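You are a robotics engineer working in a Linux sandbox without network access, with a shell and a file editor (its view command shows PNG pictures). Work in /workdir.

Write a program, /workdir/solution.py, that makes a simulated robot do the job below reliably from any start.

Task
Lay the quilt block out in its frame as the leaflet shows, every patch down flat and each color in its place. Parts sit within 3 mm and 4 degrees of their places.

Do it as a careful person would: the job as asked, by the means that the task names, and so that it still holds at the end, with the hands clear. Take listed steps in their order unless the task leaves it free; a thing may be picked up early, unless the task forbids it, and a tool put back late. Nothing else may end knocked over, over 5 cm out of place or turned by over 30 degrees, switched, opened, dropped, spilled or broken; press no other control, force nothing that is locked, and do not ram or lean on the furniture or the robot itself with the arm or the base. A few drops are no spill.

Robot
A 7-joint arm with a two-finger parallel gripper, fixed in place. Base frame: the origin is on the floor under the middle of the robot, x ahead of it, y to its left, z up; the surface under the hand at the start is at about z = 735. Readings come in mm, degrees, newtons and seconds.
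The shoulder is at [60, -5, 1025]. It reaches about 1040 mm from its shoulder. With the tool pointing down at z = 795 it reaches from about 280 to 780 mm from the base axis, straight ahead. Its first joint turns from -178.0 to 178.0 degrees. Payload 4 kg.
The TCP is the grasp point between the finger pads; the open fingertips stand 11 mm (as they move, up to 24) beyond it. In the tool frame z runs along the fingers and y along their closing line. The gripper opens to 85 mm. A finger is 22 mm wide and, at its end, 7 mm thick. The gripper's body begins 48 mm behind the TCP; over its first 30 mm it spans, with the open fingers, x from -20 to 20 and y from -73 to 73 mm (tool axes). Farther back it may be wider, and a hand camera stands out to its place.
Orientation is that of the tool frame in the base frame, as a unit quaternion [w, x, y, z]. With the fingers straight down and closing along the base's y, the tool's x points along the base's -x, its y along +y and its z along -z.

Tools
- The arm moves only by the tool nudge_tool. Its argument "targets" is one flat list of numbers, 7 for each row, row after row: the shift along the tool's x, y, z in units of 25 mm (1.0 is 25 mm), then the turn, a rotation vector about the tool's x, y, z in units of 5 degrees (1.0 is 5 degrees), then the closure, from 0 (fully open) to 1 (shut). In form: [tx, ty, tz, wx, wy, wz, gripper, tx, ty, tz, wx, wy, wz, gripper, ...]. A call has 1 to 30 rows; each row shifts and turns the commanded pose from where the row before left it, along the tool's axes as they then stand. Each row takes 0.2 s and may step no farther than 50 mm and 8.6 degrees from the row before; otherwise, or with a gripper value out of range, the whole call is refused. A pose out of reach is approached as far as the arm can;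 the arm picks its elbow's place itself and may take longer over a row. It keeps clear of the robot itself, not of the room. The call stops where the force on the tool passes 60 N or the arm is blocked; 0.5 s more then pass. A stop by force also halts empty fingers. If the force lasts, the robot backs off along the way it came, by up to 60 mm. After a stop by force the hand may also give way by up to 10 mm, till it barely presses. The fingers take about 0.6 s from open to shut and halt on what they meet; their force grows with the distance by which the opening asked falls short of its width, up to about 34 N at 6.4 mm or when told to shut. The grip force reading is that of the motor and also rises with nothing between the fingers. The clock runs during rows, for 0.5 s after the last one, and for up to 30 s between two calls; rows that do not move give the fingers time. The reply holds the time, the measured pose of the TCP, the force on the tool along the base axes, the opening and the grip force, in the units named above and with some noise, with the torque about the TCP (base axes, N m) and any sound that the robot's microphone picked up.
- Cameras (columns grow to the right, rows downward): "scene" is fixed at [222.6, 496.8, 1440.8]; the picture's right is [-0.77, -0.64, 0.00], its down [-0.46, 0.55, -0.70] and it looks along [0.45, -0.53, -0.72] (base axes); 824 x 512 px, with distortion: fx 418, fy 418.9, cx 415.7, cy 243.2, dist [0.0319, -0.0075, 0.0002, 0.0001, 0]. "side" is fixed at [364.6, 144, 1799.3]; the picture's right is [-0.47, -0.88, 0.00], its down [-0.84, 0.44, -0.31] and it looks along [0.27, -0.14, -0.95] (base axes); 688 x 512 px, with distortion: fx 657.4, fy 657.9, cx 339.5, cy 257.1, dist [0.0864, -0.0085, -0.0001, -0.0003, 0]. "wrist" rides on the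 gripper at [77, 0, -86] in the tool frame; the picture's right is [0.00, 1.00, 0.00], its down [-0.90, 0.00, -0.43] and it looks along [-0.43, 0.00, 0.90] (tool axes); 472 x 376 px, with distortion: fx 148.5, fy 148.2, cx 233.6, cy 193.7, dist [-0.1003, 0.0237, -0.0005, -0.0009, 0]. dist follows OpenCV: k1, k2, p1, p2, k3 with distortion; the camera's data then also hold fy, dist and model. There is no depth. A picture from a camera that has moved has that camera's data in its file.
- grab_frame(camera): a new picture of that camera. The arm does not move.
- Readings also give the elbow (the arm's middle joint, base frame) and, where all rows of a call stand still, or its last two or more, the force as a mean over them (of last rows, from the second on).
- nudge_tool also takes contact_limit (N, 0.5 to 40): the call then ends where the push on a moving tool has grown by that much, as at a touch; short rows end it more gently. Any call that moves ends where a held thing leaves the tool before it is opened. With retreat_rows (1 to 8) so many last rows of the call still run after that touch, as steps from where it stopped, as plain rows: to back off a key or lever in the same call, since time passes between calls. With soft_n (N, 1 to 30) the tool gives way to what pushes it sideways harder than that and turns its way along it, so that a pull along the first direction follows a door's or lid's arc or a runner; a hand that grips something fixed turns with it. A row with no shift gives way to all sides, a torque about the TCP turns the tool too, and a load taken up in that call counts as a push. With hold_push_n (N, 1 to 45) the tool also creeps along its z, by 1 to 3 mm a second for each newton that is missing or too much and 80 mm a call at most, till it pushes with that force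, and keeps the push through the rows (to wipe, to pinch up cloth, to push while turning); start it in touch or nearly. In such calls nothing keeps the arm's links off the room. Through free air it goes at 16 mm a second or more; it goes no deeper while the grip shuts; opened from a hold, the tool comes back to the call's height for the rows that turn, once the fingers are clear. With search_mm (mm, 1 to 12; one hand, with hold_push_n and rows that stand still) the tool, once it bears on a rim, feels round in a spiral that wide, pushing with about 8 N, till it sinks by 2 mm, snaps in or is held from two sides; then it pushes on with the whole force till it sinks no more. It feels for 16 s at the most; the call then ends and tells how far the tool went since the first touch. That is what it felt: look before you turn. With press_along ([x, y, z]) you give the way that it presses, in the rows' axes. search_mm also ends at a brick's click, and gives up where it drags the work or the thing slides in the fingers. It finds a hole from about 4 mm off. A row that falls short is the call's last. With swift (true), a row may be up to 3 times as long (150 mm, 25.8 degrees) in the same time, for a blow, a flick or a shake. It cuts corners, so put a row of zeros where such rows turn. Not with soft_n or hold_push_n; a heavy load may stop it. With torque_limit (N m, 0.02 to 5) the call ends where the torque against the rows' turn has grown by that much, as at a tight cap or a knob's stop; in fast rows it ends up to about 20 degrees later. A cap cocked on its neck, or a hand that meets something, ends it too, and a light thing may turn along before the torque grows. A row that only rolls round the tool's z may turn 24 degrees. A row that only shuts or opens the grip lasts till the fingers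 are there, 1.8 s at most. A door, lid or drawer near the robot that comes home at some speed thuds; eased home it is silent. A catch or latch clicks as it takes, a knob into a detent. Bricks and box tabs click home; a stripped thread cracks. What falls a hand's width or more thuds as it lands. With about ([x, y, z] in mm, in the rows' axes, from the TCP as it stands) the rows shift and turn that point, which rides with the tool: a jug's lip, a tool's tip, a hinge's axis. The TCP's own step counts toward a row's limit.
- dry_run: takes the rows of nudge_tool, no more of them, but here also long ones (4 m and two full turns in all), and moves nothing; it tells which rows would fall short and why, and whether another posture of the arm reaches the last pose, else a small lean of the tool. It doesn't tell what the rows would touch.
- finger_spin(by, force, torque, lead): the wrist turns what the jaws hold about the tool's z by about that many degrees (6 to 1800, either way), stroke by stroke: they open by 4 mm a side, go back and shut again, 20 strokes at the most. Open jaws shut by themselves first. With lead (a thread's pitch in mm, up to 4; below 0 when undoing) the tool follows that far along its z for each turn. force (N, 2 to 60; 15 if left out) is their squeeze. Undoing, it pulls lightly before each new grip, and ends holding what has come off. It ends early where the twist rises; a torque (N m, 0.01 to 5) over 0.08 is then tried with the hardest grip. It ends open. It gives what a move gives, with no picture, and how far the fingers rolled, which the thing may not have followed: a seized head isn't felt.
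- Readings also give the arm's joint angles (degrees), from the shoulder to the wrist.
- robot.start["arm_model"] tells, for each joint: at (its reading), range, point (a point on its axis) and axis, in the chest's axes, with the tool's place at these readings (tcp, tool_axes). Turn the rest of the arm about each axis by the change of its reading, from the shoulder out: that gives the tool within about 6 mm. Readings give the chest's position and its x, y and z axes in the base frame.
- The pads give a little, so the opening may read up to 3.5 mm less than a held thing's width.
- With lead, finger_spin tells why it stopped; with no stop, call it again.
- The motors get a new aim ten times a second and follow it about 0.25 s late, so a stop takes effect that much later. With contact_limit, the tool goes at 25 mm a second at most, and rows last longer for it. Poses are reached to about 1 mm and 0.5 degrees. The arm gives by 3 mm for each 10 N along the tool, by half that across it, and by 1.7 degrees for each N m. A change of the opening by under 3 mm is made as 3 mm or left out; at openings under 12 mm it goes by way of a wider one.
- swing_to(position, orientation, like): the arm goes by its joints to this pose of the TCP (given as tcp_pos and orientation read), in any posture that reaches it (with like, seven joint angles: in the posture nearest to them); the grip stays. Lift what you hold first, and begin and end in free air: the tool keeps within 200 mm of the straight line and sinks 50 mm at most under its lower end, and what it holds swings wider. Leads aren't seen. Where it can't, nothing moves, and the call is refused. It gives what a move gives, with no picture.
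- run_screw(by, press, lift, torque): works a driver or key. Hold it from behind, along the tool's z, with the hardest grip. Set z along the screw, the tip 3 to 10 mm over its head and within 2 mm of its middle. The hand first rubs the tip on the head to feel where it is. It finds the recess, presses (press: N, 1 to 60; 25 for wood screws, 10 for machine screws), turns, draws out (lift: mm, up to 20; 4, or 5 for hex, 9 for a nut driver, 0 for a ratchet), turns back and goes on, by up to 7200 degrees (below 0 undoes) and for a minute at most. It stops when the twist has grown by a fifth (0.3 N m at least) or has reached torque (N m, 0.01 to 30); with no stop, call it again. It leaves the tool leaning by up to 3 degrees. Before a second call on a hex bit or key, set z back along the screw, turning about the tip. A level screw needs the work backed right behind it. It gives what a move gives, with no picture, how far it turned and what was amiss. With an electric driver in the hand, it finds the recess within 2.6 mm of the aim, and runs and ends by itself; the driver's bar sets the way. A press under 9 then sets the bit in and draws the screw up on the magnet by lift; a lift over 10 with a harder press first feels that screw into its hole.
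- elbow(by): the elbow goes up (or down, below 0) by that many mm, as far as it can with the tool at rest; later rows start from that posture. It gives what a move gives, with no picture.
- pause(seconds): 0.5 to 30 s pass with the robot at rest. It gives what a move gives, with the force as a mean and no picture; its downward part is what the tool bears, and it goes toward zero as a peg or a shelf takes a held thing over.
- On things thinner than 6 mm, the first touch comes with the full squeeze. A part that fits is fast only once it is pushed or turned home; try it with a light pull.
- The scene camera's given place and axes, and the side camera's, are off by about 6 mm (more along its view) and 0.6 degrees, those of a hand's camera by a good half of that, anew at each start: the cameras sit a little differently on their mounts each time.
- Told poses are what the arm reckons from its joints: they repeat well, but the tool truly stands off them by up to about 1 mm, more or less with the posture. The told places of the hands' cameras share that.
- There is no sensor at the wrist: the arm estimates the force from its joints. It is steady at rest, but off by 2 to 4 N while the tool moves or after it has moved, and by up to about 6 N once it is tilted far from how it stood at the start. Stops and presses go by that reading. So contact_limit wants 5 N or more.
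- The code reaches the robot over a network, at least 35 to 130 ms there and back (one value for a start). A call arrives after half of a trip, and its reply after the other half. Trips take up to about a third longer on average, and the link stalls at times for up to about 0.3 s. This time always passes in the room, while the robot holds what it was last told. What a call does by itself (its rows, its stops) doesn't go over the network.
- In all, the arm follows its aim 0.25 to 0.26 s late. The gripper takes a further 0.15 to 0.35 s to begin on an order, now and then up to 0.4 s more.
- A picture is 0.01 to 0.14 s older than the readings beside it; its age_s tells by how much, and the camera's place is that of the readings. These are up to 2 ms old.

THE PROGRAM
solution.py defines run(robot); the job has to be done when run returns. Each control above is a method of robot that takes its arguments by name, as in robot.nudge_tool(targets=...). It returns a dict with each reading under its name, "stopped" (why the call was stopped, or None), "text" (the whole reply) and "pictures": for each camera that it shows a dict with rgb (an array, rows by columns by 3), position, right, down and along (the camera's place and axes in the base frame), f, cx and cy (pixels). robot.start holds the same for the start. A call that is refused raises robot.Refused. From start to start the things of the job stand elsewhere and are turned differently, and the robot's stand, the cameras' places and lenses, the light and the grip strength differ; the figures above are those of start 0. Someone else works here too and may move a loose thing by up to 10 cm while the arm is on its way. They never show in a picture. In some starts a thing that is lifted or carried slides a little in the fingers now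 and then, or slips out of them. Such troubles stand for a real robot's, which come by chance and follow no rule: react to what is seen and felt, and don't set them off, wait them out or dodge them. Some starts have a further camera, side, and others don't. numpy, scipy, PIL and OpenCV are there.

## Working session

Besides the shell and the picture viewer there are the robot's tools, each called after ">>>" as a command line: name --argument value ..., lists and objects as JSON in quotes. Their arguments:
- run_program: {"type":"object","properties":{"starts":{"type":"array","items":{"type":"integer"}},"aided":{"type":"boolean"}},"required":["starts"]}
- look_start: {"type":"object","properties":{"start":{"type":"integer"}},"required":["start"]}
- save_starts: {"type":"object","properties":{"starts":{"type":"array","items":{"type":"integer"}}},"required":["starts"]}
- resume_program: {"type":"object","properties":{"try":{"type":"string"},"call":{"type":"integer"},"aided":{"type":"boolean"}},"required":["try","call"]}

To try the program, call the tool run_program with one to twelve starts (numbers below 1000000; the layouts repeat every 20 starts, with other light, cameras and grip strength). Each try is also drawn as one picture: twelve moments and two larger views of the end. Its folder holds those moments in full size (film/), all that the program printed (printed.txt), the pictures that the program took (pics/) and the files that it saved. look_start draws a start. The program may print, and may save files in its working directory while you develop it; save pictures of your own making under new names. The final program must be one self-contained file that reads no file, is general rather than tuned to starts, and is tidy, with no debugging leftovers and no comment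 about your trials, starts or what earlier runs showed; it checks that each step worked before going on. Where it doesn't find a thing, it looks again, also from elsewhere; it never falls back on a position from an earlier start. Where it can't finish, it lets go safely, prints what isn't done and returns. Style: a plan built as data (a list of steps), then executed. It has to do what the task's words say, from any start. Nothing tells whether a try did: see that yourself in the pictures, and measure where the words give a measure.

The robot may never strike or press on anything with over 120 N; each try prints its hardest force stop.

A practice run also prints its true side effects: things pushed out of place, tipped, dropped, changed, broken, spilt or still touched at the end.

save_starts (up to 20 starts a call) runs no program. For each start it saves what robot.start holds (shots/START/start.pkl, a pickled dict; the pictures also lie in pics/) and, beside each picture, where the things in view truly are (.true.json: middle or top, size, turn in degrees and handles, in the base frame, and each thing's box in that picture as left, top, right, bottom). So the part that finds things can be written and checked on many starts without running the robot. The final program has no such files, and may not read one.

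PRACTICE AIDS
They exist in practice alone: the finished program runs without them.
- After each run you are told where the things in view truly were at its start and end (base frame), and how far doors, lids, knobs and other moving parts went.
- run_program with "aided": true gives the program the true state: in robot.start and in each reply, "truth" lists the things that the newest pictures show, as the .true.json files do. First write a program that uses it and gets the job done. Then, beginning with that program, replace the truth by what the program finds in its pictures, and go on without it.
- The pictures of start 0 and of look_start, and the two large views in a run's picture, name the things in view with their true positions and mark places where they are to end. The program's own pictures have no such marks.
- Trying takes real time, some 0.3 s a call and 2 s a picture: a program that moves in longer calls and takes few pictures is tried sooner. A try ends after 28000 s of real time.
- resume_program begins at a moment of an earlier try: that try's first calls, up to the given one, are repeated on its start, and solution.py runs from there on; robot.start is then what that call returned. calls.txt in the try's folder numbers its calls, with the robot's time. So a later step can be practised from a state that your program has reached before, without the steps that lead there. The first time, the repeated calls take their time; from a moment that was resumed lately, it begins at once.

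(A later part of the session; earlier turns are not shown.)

```bash
cd /workdir/dev; sed -n 292,350p p5_job.py; cat summ.sh; cat story.py
```

```text
        if not patches:
            raise Setback("no such patch is to be seen")
        strays = [patch for patch in patches if patch.pose[2, 3] > self.mat + THICK + 2]
        if strays:
            return min(strays, key=lambda patch: np.linalg.norm((patch.pose - self.frame @ goal_of(slot))[:2, 3]))
        costs = np.array([[self.plan_move(s, patch, patch.pose).cost for patch in patches] for s in slots])
        costs[slots.index(slot)] -= 1000
        rows, columns = linear_sum_assignment(costs)
        return patches[columns[list(rows).index(slots.index(slot))]]

    def lying_flat(self, views, shape, fit, others):
        """The pose of a patch if this fit has it flat on the mat or the frame's floor, else None."""
        T, ground = fit.pose, self.frame[2, 3] if self.over_frame(fit.pose) else self.mat
        if fit.share > 0.7 and tilt_of(T) < 6 and -5 < T[2, 3] - THICK - ground < (3.5 if tilt_of(T) < 2 else 2):
            return fit_patch(views, shape, level(T, ground + THICK), LYING, (3, 2), others).pose
        return None

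    def examine(self, slot, patch):
        """Looks at a patch from above and from the grasping side. Gives its pose and the grasp if it lies flat."""
        shape, others, z = SHAPES[slot.kind.shape], self.others(self.patches_known(patch)), patch.pose[2, 3]
        views = [self.look_down(patch.pose[:2, 3], z - THICK - self.mat + LOOK_HEIGHT)]
        found = self.sightings(views[0], slot.kind, z, around(patch.pose[:2, 3], 100), others.patches)
        found = [T for _, T in found if np.linalg.norm(T[:2, 3] - patch.pose[:2, 3]) < 25]
        rough = max((fit_patch(views, shape, T, LYING, (4, 2), others) for T in found[:1] + [patch.pose]),
                    key=lambda fit: fit.share)
        print('  above', len(found), round(rough.share, 2))  # DEV
        if rough.share < (0.5 if found else 0.8):
            return None, None
        grasp = self.plan_move(slot, patch, rough.pose)
        self.travel(raised(rough.pose @ np.linalg.inv(grasp.grip), CRUISE))
        views.append(self.look())
        fit = fit_patch(views, shape, rough.pose, LOOSE, (5, 3, 2), others)
        print('  examine', fit.pose[:3, 3], round(tilt_of(fit.pose), 1), round(fit.share, 2), fit.count)  # DEV
        T = self.lying_flat(views, shape, fit, others)
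        if T is None or min(fit_patch([view], shape, fit.pose, (0.3,) * 6, (2,), others).share for view in views) < 0.4:
            return None, None
        if np.abs(difference(T, rough.pose)).max() > 2:
            grasp = self.plan_move(slot, patch, T)
        print('  grasp', round(grasp.cost, 1), 'lean', round(180 - tilt_of(grasp.grip)), 'twist', self.arm.twist(self.arm.aim).round(), 'at', T[:3, 3], 'from above', difference(T, rough.pose))  # DEV
        return T, grasp

    def study(self, patch):
        """Looks at a patch from all round. Gives its pose, whichever way up it is, and whether it lies flat."""
        shape, others, place = SHAPES[patch.kind.shape], self.others(self.patches_known()), patch.pose[:3, 3]
        far, side = np.clip(self.frame[0, 3] + 140 - place[0], 0, 100), 90 if place[1] < 0 else -90
        views = [self.look_down(place[:2] + shift, 195, turn) for shift, turn in
                 (((0, 100), 0), ((0, 0), 0), ((0, -100), 0), ((-100, 0), side), ((far, 0), side))]
        T, quality = find_any_way_up(views, patch.kind, place, others)
        print('  study', T[:3, 3], 'tilt', round(tilt_of(T)), 'quality', round(quality, 2))  # DEV
        if quality < 0.25:
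            self.mistaken.append(place)
            raise Setback("the patch is no longer where it was")
        if tilt_of(T) > 50:
            return T, False
        fit = fit_patch(views, shape, T, (3, 3, 3, 6, 6, 4), (4, 3, 2), others)
        print('  refined', fit.pose[:3, 3], 'tilt', round(tilt_of(fit.pose)), round(fit.share, 2))  # DEV
        flat = self.lying_flat(views, shape, fit, others)
        return (flat, True) if flat is not None else (fit.pose if fit.share > 0.6 else T, False)

#!/bin/bash
for d in /workdir/runs/$1*; do echo "== $(basename $d) $(grep -c '  check' $d/dev.txt) checks, $(grep -c SLIP $d/dev.txt) slips, $(grep -o '^floor [-0-9]*\..' $d/dev.txt) $(tail -n1 $d/calls.txt)"; grep -ho "Setback.*\|Not done.*\|Error.*\|TRUE study.*\| study .*\|refined.*\|righting.*" $d/dev.txt | sed "s/Setback in 'lay the //; s/stopped in row.*left the tool.*/dropped/" | grep -v 'test drop' | cut -c1-150 | awk '/Not done/{n++; if(n>1) next} {print}' | uniq -c; done
import sys,re,glob
for pat in sys.argv[1:]:
  for d in sorted(glob.glob(f'/workdir/runs/{pat}*')):
    print('==',d.split('/')[-1]); out=''; pic=''
    for l in open(d+'/dev.txt'):
        m=re.findall(r'pic (\d+)',l); pic=m[-1] if m else pic
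        l=re.sub(r'\s*\[pic \d+\]','',l).strip(); l=re.sub(r'(\d)\.\d*(?=[ \]])',r'\1',l) if l.startswith(('study','refined','righting','TRUE study','DROP')) and 0 else l
        l=re.sub(r'\s+',' ',l)
        if l.startswith('DROP'): out+=f'\n#{pic} DROP '+' '.join(l.split('[')[0].split()[1:])
        elif l.startswith('ODD'): m=re.search(r'(\[.*?\]).*tilt (\d+)',l); out+=f' | odd{m[1].replace(".0","").replace(" ","")}t{m[2]}'
        elif l.startswith('TRUE study'): m=re.search(r'\[(.*?)\].*tilt (\d+)',l); out+=f' | #{pic} study err {",".join("%.0f"%float(v) for v in m[1].split())} true t{m[2]}' if m else ' | study none'
        elif l.startswith('study'): out+=' found t'+l.split('tilt ')[1].replace('quality ','q')
        elif l.startswith('refined'): out+=' ref t'+l.split('tilt ')[1]
        elif l.startswith('righting'): out+=' RIGHT'+l[8:l.index(']')+1].replace(' ','')
        elif l.startswith('Setback') and 'test drop' not in l: out+=' | !'+re.sub(r"stopped in row.*left the tool.*","DROPPED",l.split(': ',1)[1]).replace('the patch ','').replace(' and has to be taken anew','').replace('the ','')[:50]
        elif l.startswith('Not done'): out+='\nNOT DONE '+l; break
    print(out.strip())
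```

>>> run_program --starts '[40,42,44,45,47]' --aided true

```text
start 40: the program ran to its end; ended at 844 s after 549 calls; force stops 0; side effects: none; picture: runs/015_start40/film.png
truly, at the start (base frame, mm): block frame middle [630.0, 0.0, 754.0], turned -90.0 degrees; large square patch middle [742.0, -360.0, 755.0], turned -86.0 degrees; triangle patch middle [656.0, 316.0, 755.0], turned 2.0 degrees; cream curve patch middle [596.0, 215.0, 755.0], turned -92.0 degrees; navy arch patch middle [745.0, 215.0, 755.0], turned -88.0 degrees; corner square patch middle [750.0, 335.0, 755.0], turned -85.0 degrees; triangle patch middle [535.0, -339.0, 755.0], turned -2.0 degrees; cream curve patch middle [531.0, 215.0, 755.0], turned -87.0 degrees; navy arch patch middle [670.0, 216.0, 755.0], turned -93.0 degrees; corner square patch middle [640.0, -325.0, 755.0], turned -94.0 degrees; triangle patch middle [536.0, 340.0, 755.0], turned -93.0 degrees; cream curve patch middle [596.0, -215.0, 755.0], turned -88.0 degrees; navy arch patch middle [745.0, -214.0, 755.0], turned -92.0 degrees; corner square patch middle [680.0, 395.0, 755.0], turned -96.0 degrees; triangle patch middle [534.0, -390.0, 755.0], turned -178.0 degrees; cream curve patch middle [531.0, -215.0, 755.0], turned -93.0 degrees
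truly, at the end (base frame, mm): block frame middle [630.0, 0.0, 754.0], turned -90.0 degrees; large square patch middle [631.0, 0.0, 769.0], turned -45.0 degrees; triangle patch middle [601.0, 30.0, 769.0], turned 90.0 degrees; cream curve patch middle [630.0, -69.0, 769.0], turned -180.0 degrees; navy arch patch middle [630.0, -81.0, 769.0], turned 180.0 degrees; corner square patch middle [550.0, 80.0, 769.0], turned -90.0 degrees; triangle patch middle [659.0, 30.0, 769.0], turned 0.0 degrees; cream curve patch middle [699.0, 1.0, 769.0], turned -90.0 degrees; navy arch patch middle [549.0, 0.0, 769.0], turned 90.0 degrees; corner square patch middle [710.0, 80.0, 769.0], turned -90.0 degrees; triangle patch middle [660.0, -29.0, 769.0], turned -90.0 degrees; cream curve patch middle [561.0, 0.0, 769.0], turned 90.0 degrees; navy arch patch middle [712.0, 0.0, 769.0], turned -90.0 degrees; corner square patch middle [710.0, -80.0, 769.0], turned 180.0 degrees; triangle patch middle [600.0, -30.0, 769.0], turned 180.0 degrees; cream curve patch middle [631.0, 70.0, 769.0], turned 0.0 degrees
The quilt block is laid out.
cpu 50.733261520999996 wall 610.6766452789307

start 42: the program ran to its end; ended at 925 s after 600 calls; force stops 0; side effects: none; picture: runs/015_start42/film.png
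truly, at the start (base frame, mm): block frame middle [630.0, 0.0, 754.0], turned -90.0 degrees; large square patch middle [742.0, -360.0, 755.0], turned -86.0 degrees; triangle patch middle [656.0, 316.0, 755.0], turned 2.0 degrees; cream curve patch middle [596.0, 215.0, 755.0], turned -92.0 degrees; navy arch patch middle [745.0, 215.0, 755.0], turned -88.0 degrees; corner square patch middle [750.0, 335.0, 755.0], turned -85.0 degrees; triangle patch middle [535.0, -339.0, 755.0], turned -2.0 degrees; cream curve patch middle [531.0, 215.0, 755.0], turned -87.0 degrees; navy arch patch middle [670.0, 216.0, 755.0], turned -93.0 degrees; corner square patch middle [640.0, -325.0, 755.0], turned -94.0 degrees; triangle patch middle [536.0, 340.0, 755.0], turned -93.0 degrees; cream curve patch middle [596.0, -215.0, 755.0], turned -88.0 degrees; navy arch patch middle [745.0, -214.0, 755.0], turned -92.0 degrees; corner square patch middle [680.0, 395.0, 755.0], turned -96.0 degrees; triangle patch middle [534.0, -390.0, 755.0], turned -178.0 degrees; cream curve patch middle [531.0, -215.0, 755.0], turned -93.0 degrees
truly, at the end (base frame, mm): block frame middle [630.0, 0.0, 754.0], turned -90.0 degrees; large square patch middle [630.0, 0.0, 769.0], turned -44.0 degrees; triangle patch middle [600.0, 30.0, 769.0], turned 90.0 degrees; cream curve patch middle [560.0, -1.0, 769.0], turned 90.0 degrees; navy arch patch middle [629.0, -81.0, 769.0], turned -180.0 degrees; corner square patch middle [549.0, 80.0, 769.0], turned -90.0 degrees; triangle patch middle [659.0, 30.0, 769.0], turned 0.0 degrees; cream curve patch middle [629.0, -69.0, 769.0], turned -180.0 degrees; navy arch patch middle [548.0, -1.0, 769.0], turned 90.0 degrees; corner square patch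 middle [550.0, -80.0, 769.0], turned -90.0 degrees; triangle patch middle [660.0, -29.0, 769.0], turned -90.0 degrees; cream curve patch middle [629.0, 70.0, 769.0], turned 1.0 degrees; navy arch patch middle [711.0, 0.0, 769.0], turned -90.0 degrees; corner square patch middle [710.0, -79.0, 769.0], turned -180.0 degrees; triangle patch middle [601.0, -29.0, 769.0], turned -180.0 degrees; cream curve patch middle [699.0, 0.0, 769.0], turned -90.0 degrees
The quilt block is laid out.
cpu 57.889537494 wall 669.569840669632

start 44: the program ran to its end; ended at 920 s after 575 calls; force stops 0; side effects: none; picture: runs/015_start44/film.png
truly, at the start (base frame, mm): block frame middle [630.0, 0.0, 754.0], turned -90.0 degrees; large square patch middle [742.0, -360.0, 755.0], turned -86.0 degrees; triangle patch middle [656.0, 316.0, 755.0], turned 2.0 degrees; cream curve patch middle [596.0, 215.0, 755.0], turned -92.0 degrees; navy arch patch middle [745.0, 215.0, 755.0], turned -88.0 degrees; corner square patch middle [750.0, 335.0, 755.0], turned -85.0 degrees; triangle patch middle [535.0, -339.0, 755.0], turned -2.0 degrees; cream curve patch middle [531.0, 215.0, 755.0], turned -87.0 degrees; navy arch patch middle [670.0, 216.0, 755.0], turned -93.0 degrees; corner square patch middle [640.0, -325.0, 755.0], turned -94.0 degrees; triangle patch middle [536.0, 340.0, 755.0], turned -93.0 degrees; cream curve patch middle [596.0, -215.0, 755.0], turned -88.0 degrees; navy arch patch middle [745.0, -214.0, 755.0], turned -92.0 degrees; corner square patch middle [680.0, 395.0, 755.0], turned -96.0 degrees; triangle patch middle [534.0, -390.0, 755.0], turned -178.0 degrees; cream curve patch middle [531.0, -215.0, 755.0], turned -93.0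 degrees
truly, at the end (base frame, mm): block frame middle [631.0, 0.0, 754.0], turned -90.0 degrees; large square patch middle [631.0, 1.0, 769.0], turned -46.0 degrees; triangle patch middle [601.0, 29.0, 769.0], turned 90.0 degrees; cream curve patch middle [561.0, 1.0, 769.0], turned 90.0 degrees; navy arch patch middle [631.0, -81.0, 769.0], turned 180.0 degrees; corner square patch middle [551.0, 80.0, 769.0], turned -90.0 degrees; triangle patch middle [661.0, 30.0, 769.0], turned -1.0 degrees; cream curve patch middle [631.0, -69.0, 769.0], turned 180.0 degrees; navy arch patch middle [550.0, 0.0, 769.0], turned 90.0 degrees; corner square patch middle [551.0, -79.0, 769.0], turned -90.0 degrees; triangle patch middle [660.0, -29.0, 769.0], turned -90.0 degrees; cream curve patch middle [631.0, 70.0, 769.0], turned 0.0 degrees; navy arch patch middle [631.0, 82.0, 769.0], turned 0.0 degrees; corner square patch middle [711.0, -80.0, 769.0], turned 180.0 degrees; triangle patch middle [602.0, -29.0, 769.0], turned 180.0 degrees; cream curve patch middle [700.0, 0.0, 769.0], turned -90.0 degrees
The quilt block is laid out.
cpu 59.723483537 wall 657.163512468338

start 45: the program ran to its end; ended at 939 s after 624 calls; force stops 0; side effects: none; picture: runs/015_start45/film.png
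truly, at the start (base frame, mm): block frame middle [630.0, 0.0, 754.0], turned -90.0 degrees; large square patch middle [742.0, -360.0, 755.0], turned -86.0 degrees; triangle patch middle [656.0, 315.0, 755.0], turned 2.0 degrees; cream curve patch middle [596.0, 215.0, 755.0], turned -92.0 degrees; navy arch patch middle [745.0, 215.0, 755.0], turned -88.0 degrees; corner square patch middle [750.0, 335.0, 755.0], turned -85.0 degrees; triangle patch middle [535.0, -339.0, 755.0], turned -2.0 degrees; cream curve patch middle [531.0, 215.0, 755.0], turned -87.0 degrees; navy arch patch middle [670.0, 216.0, 755.0], turned -93.0 degrees; corner square patch middle [640.0, -325.0, 755.0], turned -94.0 degrees; triangle patch middle [536.0, 340.0, 755.0], turned -93.0 degrees; cream curve patch middle [596.0, -215.0, 755.0], turned -88.0 degrees; navy arch patch middle [745.0, -215.0, 755.0], turned -92.0 degrees; corner square patch middle [680.0, 395.0, 755.0], turned -96.0 degrees; triangle patch middle [534.0, -390.0, 755.0], turned -178.0 degrees; cream curve patch middle [531.0, -215.0, 755.0], turned -93.0 degrees
truly, at the end (base frame, mm): block frame middle [630.0, 0.0, 754.0], turned -90.0 degrees; large square patch middle [629.0, 0.0, 769.0], turned -46.0 degrees; triangle patch middle [600.0, 30.0, 769.0], turned 90.0 degrees; cream curve patch middle [630.0, -69.0, 769.0], turned 180.0 degrees; navy arch patch middle [711.0, 1.0, 769.0], turned -90.0 degrees; corner square patch middle [550.0, 81.0, 769.0], turned -90.0 degrees; triangle patch middle [660.0, 29.0, 769.0], turned 0.0 degrees; cream curve patch middle [699.0, 1.0, 769.0], turned -90.0 degrees; navy arch patch middle [630.0, -81.0, 769.0], turned 180.0 degrees; corner square patch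 middle [550.0, -79.0, 769.0], turned -90.0 degrees; triangle patch middle [660.0, -29.0, 769.0], turned -90.0 degrees; cream curve patch middle [560.0, 0.0, 769.0], turned 90.0 degrees; navy arch patch middle [630.0, 82.0, 769.0], turned 0.0 degrees; corner square patch middle [710.0, -80.0, 769.0], turned -180.0 degrees; triangle patch middle [601.0, -29.0, 769.0], turned 180.0 degrees; cream curve patch middle [629.0, 69.0, 769.0], turned 0.0 degrees
The quilt block is laid out.
cpu 56.017150188 wall 673.1817815303802

start 47: the program ran to its end; ended at 805 s after 511 calls; force stops 0; side effects: none; picture: runs/015_start47/film.png
truly, at the start (base frame, mm): block frame middle [627.0, -4.0, 754.0], turned -89.0 degrees; large square patch middle [748.0, -361.0, 755.0], turned -85.0 degrees; triangle patch middle [645.0, 312.0, 755.0], turned 3.0 degrees; cream curve patch middle [588.0, 210.0, 755.0], turned -91.0 degrees; navy arch patch middle [737.0, 214.0, 755.0], turned -87.0 degrees; corner square patch middle [739.0, 334.0, 755.0], turned -84.0 degrees; triangle patch middle [541.0, -345.0, 755.0], turned -1.0 degrees; cream curve patch middle [523.0, 209.0, 755.0], turned -86.0 degrees; navy arch patch middle [662.0, 213.0, 755.0], turned -92.0 degrees; corner square patch middle [645.0, -329.0, 755.0], turned -93.0 degrees; triangle patch middle [525.0, 334.0, 755.0], turned -92.0 degrees; cream curve patch middle [598.0, -220.0, 755.0], turned -87.0 degrees; navy arch patch middle [747.0, -216.0, 755.0], turned -91.0 degrees; corner square patch middle [667.0, 392.0, 755.0], turned -95.0 degrees; triangle patch middle [541.0, -396.0, 755.0], turned -177.0 degrees; cream curve patch middle [533.0, -221.0, 755.0], turned -92.0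 degrees
truly, at the end (base frame, mm): block frame middle [628.0, -4.0, 754.0], turned -89.0 degrees; large square patch middle [628.0, -5.0, 769.0], turned -44.0 degrees; triangle patch middle [597.0, 24.0, 769.0], turned 91.0 degrees; cream curve patch middle [629.0, -74.0, 769.0], turned -178.0 degrees; navy arch patch middle [710.0, -2.0, 769.0], turned -89.0 degrees; corner square patch middle [546.0, 74.0, 769.0], turned -89.0 degrees; triangle patch middle [657.0, 26.0, 769.0], turned 2.0 degrees; cream curve patch middle [698.0, -3.0, 769.0], turned -88.0 degrees; navy arch patch middle [629.0, -86.0, 769.0], turned -179.0 degrees; corner square patch middle [550.0, -86.0, 769.0], turned -89.0 degrees; triangle patch middle [659.0, -33.0, 769.0], turned -88.0 degrees; cream curve patch middle [558.0, -6.0, 769.0], turned 92.0 degrees; navy arch patch middle [626.0, 77.0, 769.0], turned 1.0 degrees; corner square patch middle [710.0, -82.0, 769.0], turned -179.0 degrees; triangle patch middle [599.0, -35.0, 769.0], turned -178.0 degrees; cream curve patch middle [627.0, 65.0, 769.0], turned 1.0 degrees
The quilt block is laid out.
cpu 55.394837478 wall 574.3490567207336
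```

```bash
cd /workdir/dev; python3 story.py 015; ./summ.sh 015
```

```text
== 015_start40
#16 DROP shift after | !does not go down | !frame is not where it was
#60 DROP shift check | !frame is not where it was
#75 DROP shift before | !frame is not where it was
#99 DROP shift after | !frame is not where it was
#148 DROP shift before | !frame is not where it was
== 015_start42
#10 DROP shift before | !frame is not where it was
#40 DROP shift check | !frame is not where it was
#91 DROP shift after | !frame is not where it was
#135 DROP shift after | !frame is not where it was | !DROPPED
#163 DROP shift before | !frame is not where it was
== 015_start44
#21 DROP shift check | !frame is not where it was
#47 DROP shift after | !frame is not where it was
#84 DROP shift before | !frame is not where it was
#112 DROP shift before | !frame is not where it was
#122 DROP shift after | !frame is not where it was
== 015_start45
#31 DROP shift before | !frame is not where it was
#40 DROP shift after | !frame is not where it was
#78 DROP shift after | !frame is not where it was | !does not go down
#142 DROP shift before | !frame is not where it was
#162 DROP shift check | !frame is not where it was
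== 015_start47
#15 DROP shift before | !frame is not where it was
#24 DROP shift after | !frame is not where it was
#80 DROP shift before | !frame is not where it was
#89 DROP shift check | !frame is not where it was
#120 DROP shift after | !frame is not where it was
== 015_start40 21 checks, 0 slips, floor -1.9 549 844.0 s nudge_tool
      1 near left pink corner square': the patch does not go down
      1 near left pink corner square': the frame is not where it was
      1 right navy arch': the frame is not where it was
      1 far cream curve': the frame is not where it was
      1 right cream curve': the frame is not where it was
      1 middle yellow large square': the frame is not where it was
== 015_start42 22 checks, 3 slips, floor 0.8 600 925.2 s nudge_tool
      1 far left teal corner square': the frame is not where it was
      1 far navy arch': the frame is not where it was
      1 near cream curve': the frame is not where it was
      1 far right teal triangle': the frame is not where it was
      1 far right teal triangle': dropped
      1 middle yellow large square': the frame is not where it was
== 015_start44 22 checks, 1 slips, floor 6.5 575 920.4 s nudge_tool
      1 near right teal corner square': the frame is not where it was
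      1 far navy arch': the frame is not where it was
      1 far cream curve': the frame is not where it was
      1 right cream curve': the frame is not where it was
      1 far left pink triangle': the frame is not where it was
== 015_start45 24 checks, 0 slips, floor 3.7 624 938.7 s nudge_tool
      1 far navy arch': the frame is not where it was
      1 left navy arch': the frame is not where it was
      1 left cream curve': the frame is not where it was
      1 near left pink corner square': the patch does not go down
      1 near left teal triangle': the frame is not where it was
      1 middle yellow large square': the frame is not where it was
== 015_start47 19 checks, 4 slips, floor -0.7 511 804.5 s nudge_tool
      1 near left pink corner square': the frame is not where it was
      1 near right teal corner square': the frame is not where it was
      1 near cream curve': the frame is not where it was
      1 right cream curve': the frame is not where it was
      1 far right teal triangle': the frame is not where it was
```

```bash
cd /workdir/dev; cat p1_model.py p4_arm.py
```

```text
"""Lay out the quilt block in its frame.

The hand camera is calibrated on the frame's printed seams. Each patch is then taken by its
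knob, lowered into free room beside its place, slid home under the camera and checked.
Lengths are in mm, angles in degrees, poses are 4 x 4 matrices in the base frame.
"""
from collections import Counter, namedtuple

import cv2
import numpy as np
from scipy.linalg import block_diag
from scipy.ndimage import gaussian_filter1d, maximum_filter
from scipy.optimize import least_squares, linear_sum_assignment
from scipy.spatial.transform import Rotation
from scipy.special import ndtr

# ---------------------------------------------------------------- the kit

CELL, BLOCK, APEX, ARC_END = 57.0, 101.0, 80.0, 59.0    # printed seams, from the middle
WALL, OUTER = 101.5, 120.0                              # half widths of the frame
RIM, FLOOR = 6.0, 14.0                                  # rim over floor, floor over mat
THICK, KNOB_RADIUS, KNOB_HEIGHT = 5.0, 6.0, 18.0
KNOB_SHOULDER = 16.2                                    # where its rounded top shows an edge
PLAY = 0.25                                             # a patch's edge inside its seam


def pose(x=0.0, y=0.0, z=0.0, yaw=0.0):
    c, s = np.cos(np.radians(yaw)), np.sin(np.radians(yaw))
    return np.array([[c, -s, 0, x], [s, c, 0, y], [0, 0, 1, z], [0, 0, 0, 1.0]])


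def turned(rotvec):
    out = np.eye(4)
    out[:3, :3] = Rotation.from_rotvec(rotvec, degrees=True).as_matrix()
    return out


def shifted(T, shift, rotvec=(0, 0, 0)):
    """T moved by shift and turned about its own origin, both along the outer axes."""
    out = T.copy()
    out[:3, :3] = turned(rotvec)[:3, :3] @ T[:3, :3]
    out[:3, 3] += shift
    return out


def difference(T, ref):
    """The shift and the turn that take ref to T."""
    turn = Rotation.from_matrix(T[:3, :3] @ ref[:3, :3].T).as_rotvec(degrees=True)
    return np.r_[T[:3, 3] - ref[:3, 3], turn]


def apply(T, points):
    return points @ T[:3, :3].T + T[:3, 3]


def at_height(points, z):
    return np.concatenate([points, np.full(points.shape[:-1] + (1,), float(z))], -1)


def yaw_of(T):
    return np.degrees(np.arctan2(T[1, 0], T[0, 0]))


def tilt_of(T):
    return np.degrees(np.arccos(np.clip(T[2, 2], -1, 1)))


def wrap(angle, period=360.0):
    return (angle + period / 2) % period - period / 2


def unit(v):
    return v / np.maximum(np.linalg.norm(v, axis=-1, keepdims=True), 1e-9)


def line(a, b):
    return np.linspace(a, b, 25)


def seam_arc(grow=0.0, half=CELL):
    """The curved seam on the +x side of the block, running toward +y."""
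    rise = APEX - ARC_END
    radius = (CELL ** 2 + rise ** 2) / (2 * rise)
    angle = np.linspace(-1, 1, 25) * np.arcsin(half / (radius + grow))
    return np.c_[APEX - radius + (radius + grow) * np.cos(angle), (radius + grow) * np.sin(angle)]


def sides(*corners):
    return [line(a, b) for a, b in zip(corners, corners[1:] + corners[:1])]


def chop(edges, length, trim):
    """Cuts edges into pieces about that long, of nine points each, leaving out their ends."""
    pieces = []
    for edge in edges:
        run = np.r_[0, np.cumsum(np.linalg.norm(np.diff(edge, axis=0), axis=1))]
        if run[-1] > 2 * trim + 4:
            count = max(1, round((run[-1] - 2 * trim) / length))
            along = np.linspace(trim, run[-1] - trim, 9 * count)
            points = np.c_[np.interp(along, run, edge[:, 0]), np.interp(along, run, edge[:, 1])]
            pieces.append(points.reshape(count, 9, 2))
    return np.concatenate(pieces)


class Shape:
    """A patch's outline, counter-clockwise round its knob, with z = 0 on its top face."""

    def __init__(self, name, edges, knob, period, outward):
        self.name, self.knob, self.period = name, np.array(knob, float), period
        self.outward = np.array(outward, float)
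        edges = [edge - self.knob for edge in edges]
        self.outline = np.concatenate([edge[:-1] for edge in edges])
        self.pieces = at_height(chop(edges, 11.0, 3.0), 0.0)
        self.normals = np.cross(unit(self.pieces[:, -1] - self.pieces[:, 0]), [0, 0, 1])
        self.radius = np.linalg.norm(self.outline, axis=1).max()

    def covers(self, T, points):
        """Which points lie within the patch at pose T."""
        outline = self.outline.astype(np.float32)
        return np.array([abs(z) < 3 and cv2.pointPolygonTest(outline, (x, y), False) > 0
                         for x, y, z in apply(np.linalg.inv(T), points).tolist()], bool)


def make_shapes(play=PLAY):
    near, far, half = CELL + play, BLOCK - play, CELL - play
    slant = play * np.sqrt(2)
    hollow, bulge = seam_arc(play, half), seam_arc(-play, half)
    tip = CELL - slant
    return {shape.name: shape for shape in (
        Shape("corner square", sides((near, near), (far, near), (far, far), (near, far)),
              (79.0, 79.0), 90, (1, 1)),
        Shape("arch", sides(hollow[0], (far, -half), (far, half), hollow[-1])[:3] + [hollow[::-1]],
              (90.5, 0.0), 360, (1, 0)),
        Shape("curve", sides(bulge[-1], (near, half), (near, -half), bulge[0])[:3] + [bulge],
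              (67.5, 0.0), 360, (1, 0)),
        Shape("triangle", sides((half, play + slant), (half, half), (play + slant, half)),
              (38.0, 38.0), 360, (1, 1)),
        Shape("large square", sides((tip, 0), (0, tip), (-tip, 0), (0, -tip)),
              (0.0, 0.0), 90, (0, 0)))}


SHAPES = make_shapes()
ROUND = np.linspace(0, 2 * np.pi, 90, endpoint=False).reshape(10, 9)
KNOB_EDGE = at_height(KNOB_RADIUS * np.stack([np.cos(ROUND), np.sin(ROUND)], -1), KNOB_SHOULDER)


def four_times(edges):
    return [edge @ pose(yaw=90 * k)[:2, :2].T for k in range(4) for edge in edges]


SEAMS = at_height(chop(four_times([
    line((CELL, -98), (CELL, -61)), line((CELL, -54), (CELL, -4)), line((CELL, 4), (CELL, 54)),
    line((CELL, 61), (CELL, 98)), line((CELL - 3, 3), (3, CELL - 3)), seam_arc(0, 50)]), 10.0, 2.0), 0.0)
RIM_EDGE = at_height(chop(four_times([line((OUTER, -OUTER), (OUTER, OUTER))]), 10.0, 5.0), RIM)


# ---------------------------------------------------------------- the arm

DOWN = np.diag([-1.0, 1.0, -1.0, 1.0])
FULL_OPENING, READY_OPENING = 85.0, 25.0
TOUCH = 6.0                                             # newtons


class Setback(Exception):
    """A step did not work out, and may be tried again."""


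def tool_pose(x, y, z, yaw, lean=0.0):
    """Fingers down; at yaw 180 the camera is on the far side, and a lean below 0 raises it."""
    return pose(x, y, z, yaw) @ turned([0, -lean, 0]) @ DOWN


def heading_of(T):
    return np.degrees(np.arctan2(-T[..., 0, 1], T[..., 1, 1]))


def raised(T, by):
    return shifted(T, [0, 0, by])


class Arm:
    """Moves the tool between poses, and keeps track of the pose that it was last told."""

    def __init__(self, robot):
        self.robot = robot
        self.wound = False                              # whether a joint is near its limit, or the wrist flipped
        self.read(robot.start)
        self.aim, self.closure = self.pose, 1 - min(self.width, FULL_OPENING) / FULL_OPENING
        model = robot.start["arm_model"]
        joints = np.array(model["point"], float)
        self.shoulder = np.array(robot.start["chest position"]) + [joints[1][0], 0, joints[1][2]]
        self.stretch = np.linalg.norm(joints[3] - joints[1]) + np.linalg.norm(joints[5] - joints[3]) - 16
        self.hand = np.linalg.norm(model["tcp"] - joints[5])

    def read(self, reply):
        w, x, y, z = reply["orientation"]
        self.pose = pose(*reply["tcp_pos"])
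        self.pose[:3, :3] = Rotation.from_quat([x, y, z, w]).as_matrix()
        self.width, self.roll = reply["width"], reply["joint angles"][-1]
        self.wound |= reply["joint angles"][-2] < 0

    def bearing(self, points):
        return np.degrees(np.arctan2(points[..., 1] - self.shoulder[1], points[..., 0] - self.shoulder[0]))

    def twist(self, T):
        """About how far the last joint stands from the middle of its range at these poses."""
        return wrap(heading_of(T) - self.bearing(T[..., :3, 3]) - 180)

    def overreach(self, T):
        wrist = T[..., :3, 3] - self.hand * T[..., :3, 2]
        return np.linalg.norm(wrist - self.shoulder, axis=-1) - self.stretch

    def path(self, target, step):
        """Poses from the aim to the target, turning the way that the last joint allows."""
        start = self.aim
        yaw = self.bearing(start[:3, 3]) + 180 + self.roll + wrap(self.twist(start) - self.roll)
        end_yaw = self.bearing(target[:3, 3]) + 180 + self.twist(target)
        upright = pose(yaw=-yaw) @ start
        lean = difference(pose(yaw=-end_yaw) @ target, upright)[3:]
        shift = target[:3, 3] - start[:3, 3]
        rows = max(np.linalg.norm(shift) / step, (abs(end_yaw - yaw) + np.linalg.norm(lean)) / 8.0, 0.01)
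        speeds = np.ones(int(np.ceil(rows))) if rows < 2 else np.r_[0.5, np.ones(int(np.ceil(rows)) - 1), 0.5]
        for share in np.cumsum(speeds) / speeds.sum():
            T = pose(yaw=yaw + share * (end_yaw - yaw)) @ turned(share * lean) @ upright
            T[:3, 3] = start[:3, 3] + share * shift
            yield T

    def send(self, poses, **options):
        """Runs through the poses and tells why it was stopped, if it was."""
        for first in range(0, len(poses), 30):
            rows = []
            for T in poses[first:first + 30]:
                change = difference(np.linalg.inv(self.aim) @ T, np.eye(4))
                rows += [*(change[:3] / 25), *(change[3:] / 5), self.closure]
                self.aim = T
            reply = self.robot.nudge_tool(targets=[float(v) for v in rows], **options)
            self.read(reply)
            if reply["stopped"]:
                return reply["stopped"]
        return None

    def move(self, *targets, step=40.0):
        """Moves through free air, pausing at each target, and comes to rest at the last."""
        start, poses = self.aim, []
        for target in targets:
            poses += [*self.path(target, step), target]
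            self.aim = target
        self.aim = start
        stopped = self.send(poses + [target])
        error = difference(self.pose, target)
        if stopped or np.abs(error).max() > 4:
            self.aim, self.wound = self.pose, self.wound or not stopped
            raise Setback(stopped or "the arm fell short of a pose")
        self.aim = shifted(target, 0.25 * error[:3], 0.25 * error[3:])

    def feel(self, target, step):
        """Moves straight to the target until it touches something; tells whether it did."""
        start = self.aim
        stopped = self.send(list(self.path(target, step)), contact_limit=TOUCH)
        if stopped:
            way = unit(target[:3, 3] - start[:3, 3])
            self.aim = shifted(target, way * (way @ (self.pose[:3, 3] - target[:3, 3])))
            if "force" not in stopped:
                raise Setback(stopped)
        return bool(stopped)

    def unwind(self, target, least):
        """Rises to the least height and swings to the target with the elbow up and the wrist straight."""
        if self.pose[2, 3] < least:
            self.send(list(self.path(raised(self.aim, least + 10 - self.aim[2, 3]), 25.0)))
        x, y, z, w = Rotation.from_matrix(target[:3, :3]).as_quat().tolist()
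        posture = [float(self.bearing(target[:3, 3])), 25.0, 0.0, 85.0, 0.0, 70.0, float(self.twist(target))]
        self.read(self.robot.swing_to(position=target[:3, 3].tolist(), orientation=[w, x, y, z], like=posture))
        self.aim, self.wound = self.pose, False

    def fingers(self, opening):
        self.closure = 1 - opening / FULL_OPENING
        self.send([self.aim])

    def holds(self):
        return self.closure == 1 and self.width > THICK - 2


# ---------------------------------------------------------------- planning a patch's move

TIP_GAP, HALF_GRIP = 3.5, 7.0                           # fingertips over the patch; half their hold
CRUISE = 50.0                                           # from a grip on the mat up to free air
Grasp = namedtuple("Grasp", "cost grip goal")

GRASP_YAWS, GRASP_LEANS = np.array([(yaw, lean) for yaw in range(0, 360, 5) for lean in range(-28, 29, 4)]).T
GRASPS = np.array([tool_pose(0, 0, TIP_GAP + HALF_GRIP + FINGER_HALF_WIDTH * abs(np.sin(np.radians(lean))), yaw, lean)
                   @ pose(z=HALF_GRIP - FINGER_REACH) for yaw, lean in zip(GRASP_YAWS, GRASP_LEANS)])


def finger_room(tools, obstacles):
    """How near the open fingers come to the obstacles, rows of x, y, z and radius."""
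    near = obstacles[np.linalg.norm(obstacles[:, :2] - tools[0, :2, 3], axis=1) < 70]
    local = (near[None, :, :3] - tools[:, None, :3, 3]) @ tools[:, :3, :3]
    aside = np.maximum(np.abs(local[..., :2]) - [FINGER_HALF_WIDTH, READY_OPENING / 2 + FINGER_THICK + 3], 0)
    room = np.linalg.norm(aside, axis=-1) - near[:, 3]
    return np.where(local[..., 2] < FINGER_REACH + 1, room, 99.0).min(1, initial=99.0)


def awkwardness(arm, patch, obstacles):
    """For every grasp of the patch at this pose, how ill it suits the arm and the fingers."""
    tools = patch @ GRASPS
    beyond = np.maximum(arm.overreach(tools), arm.overreach(pose(z=CRUISE) @ tools))
    twist, room = np.abs(arm.twist(tools)), finger_room(tools, obstacles)
    forward, sideways = np.degrees(np.arcsin(tools[:, 2, :2].T))
    return (np.where(beyond > 0, 100 + beyond, 0) + (np.maximum(twist - 110, 0) / 28) ** 2 + 30 * (twist > 170)
            + 0.4 * np.maximum(4 - room, 0) ** 2 + 40 * (room < 1)
            + np.maximum(0.075 * forward, -0.15 * forward) + (sideways / 8) ** 2)


def plan_grasp(arm, shape, start, goals, obstacles):
    """The best way to hold the patch both at the start and at one of these like goals."""
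    cost = awkwardness(arm, start, obstacles)
    if shape.name in ("arch", "curve"):                 # shutting along its length centres it
        cost += np.minimum((wrap(GRASP_YAWS, 180) / 10) ** 2, 8)
    options = []
    for goal in goals:
        total = cost + awkwardness(arm, goal, obstacles)
        total += np.abs(arm.twist(start @ GRASPS) - arm.twist(goal @ GRASPS)) / 200
        options.append(Grasp(total.min(), np.linalg.inv(GRASPS[total.argmin()]), goal))
    return min(options, key=lambda option: option.cost)


def righting_grasps(shape, T):
    """The ways to take a patch that has tipped over, best first.

    Each is the fingertips' pose, the opening, and the turn from the plain downward pose for
    letting go, so that the patch falls knob up or at least comes to lie better."""
    if tilt_of(T) > 135:                                # across the patch
        across = shape.outline[np.abs(shape.outline[:, 1]) < FINGER_HALF_WIDTH, 0]
        tip = apply(T, np.array([(across.min() + across.max()) / 2, 0, 3]))
        opening = min(np.ptp(across) + 18, FULL_OPENING)
        return [(tool_pose(*tip, yaw_of(T) + turn), opening, [32, 0, 0]) for turn in (90, -90)]
    yaw, lean = np.degrees(np.arctan2(T[1, 2], T[0, 2])), np.clip(tilt_of(T) - 118, 0, 20)
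    tilt, knob = tilt_of(T) - lean, apply(T, np.array([0, 0, 10]))
    aside = FINGER_HALF_WIDTH + TIP_GAP - 10 * np.sin(np.radians(tilt)) + 0.15 * max(tilt - 100, 0)
    ways = [(tool_pose(*knob, yaw + 180, lean) @ pose(aside, 0, 6), READY_OPENING + 3, [0, min(tilt - 20, 55), 0])]
    edge, along = apply(T, at_height(shape.outline, -THICK / 2)), unit(np.cross(T[:3, 2], [0, 0, 1]))
    for side in (21, -21):                              # by its faces, beside the knob
        top = edge[np.argmax(edge[:, 2] - 3 * np.abs((edge - T[:3, 3]) @ along - side))]
        tip = top + 5 * np.cross(T[:3, 2], along) - [0, 0, 6]
        ways += [(tool_pose(*tip, yaw + turn), READY_OPENING, [0, 0, 0]) for turn in (90, -90)]
    return ways


def plan_righting(arm, shape, T, relief, tried):
    """The first of these ways that is within reach, has room for the fingers and has not failed."""
    def trouble(way):
        tool, opening, _ = way
        tips = np.array([(x, side * (opening / 2 + y), FINGER_REACH)
                         for x in (-12, 0, 12) for side in (1, -1) for y in (0, 5, 10)])
        failures = sum(np.abs(difference(tool, other)).max() < 10 for other in tried)
        return 4 * failures + max(0, arm.overreach(raised(tool, CRUISE)), abs(arm.twist(tool)) - 160,
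                                  -3 - relief.gap(apply(tool, tips)).min())

    return min(((tips @ pose(z=-FINGER_REACH), *rest) for tips, *rest in righting_grasps(shape, T)), key=trouble)


class Room:
    """The free room in the frame between the patches laid so far, in the frame's own axes."""
    STEP, HALF = 0.2, 130.0

    def __init__(self, patches):
        free = np.zeros((round(2 * self.HALF / self.STEP),) * 2, np.uint8)
        walls = WALL * np.array([(1, 1), (-1, 1), (-1, -1), (1, -1)])
        for outline, value in [(walls, 1)] + [(apply(T, at_height(s.outline, 0))[:, :2], 0) for s, T in patches]:
            cv2.fillPoly(free, [((outline[:, ::-1] + self.HALF) / self.STEP * 16).astype(np.int32)], value, shift=4)
        inside, outside = [cv2.distanceTransform(m, cv2.DIST_L2, 5) for m in (free, 1 - free)]
        self.distance = (inside - outside) * self.STEP

    def clearance(self, shape, T, shifts=np.zeros(2)):
        points = apply(T, at_height(shape.outline, 0))[:, :2] + shifts[..., None, :]
        cells = np.clip(((points + self.HALF) / self.STEP).round().astype(int), 0, len(self.distance) - 1)
        return self.distance[cells[..., 0], cells[..., 1]].min(-1)

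    def entry(self, shape, goal, blocked):
        """Where near its goal the patch is likeliest to go down, given the poses where it did not."""
        grid = np.arange(-7, 7.1, 0.25)
        shifts = np.stack(np.meshgrid(grid, grid), -1)
        distance = np.linalg.norm(shifts, axis=-1)
        errors = np.exp(-distance / 0.6)
        for T in blocked:
            errors *= 0.05 + (self.clearance(shape, T, shifts) < 0.2)
        fits = (self.clearance(shape, goal, shifts) > 0).astype(float)
        chance = cv2.filter2D(fits, -1, errors / errors.sum(), borderType=cv2.BORDER_CONSTANT)
        return shifted(goal, [*shifts.reshape(-1, 2)[np.argmax(chance - 0.01 * distance)], 0])
```

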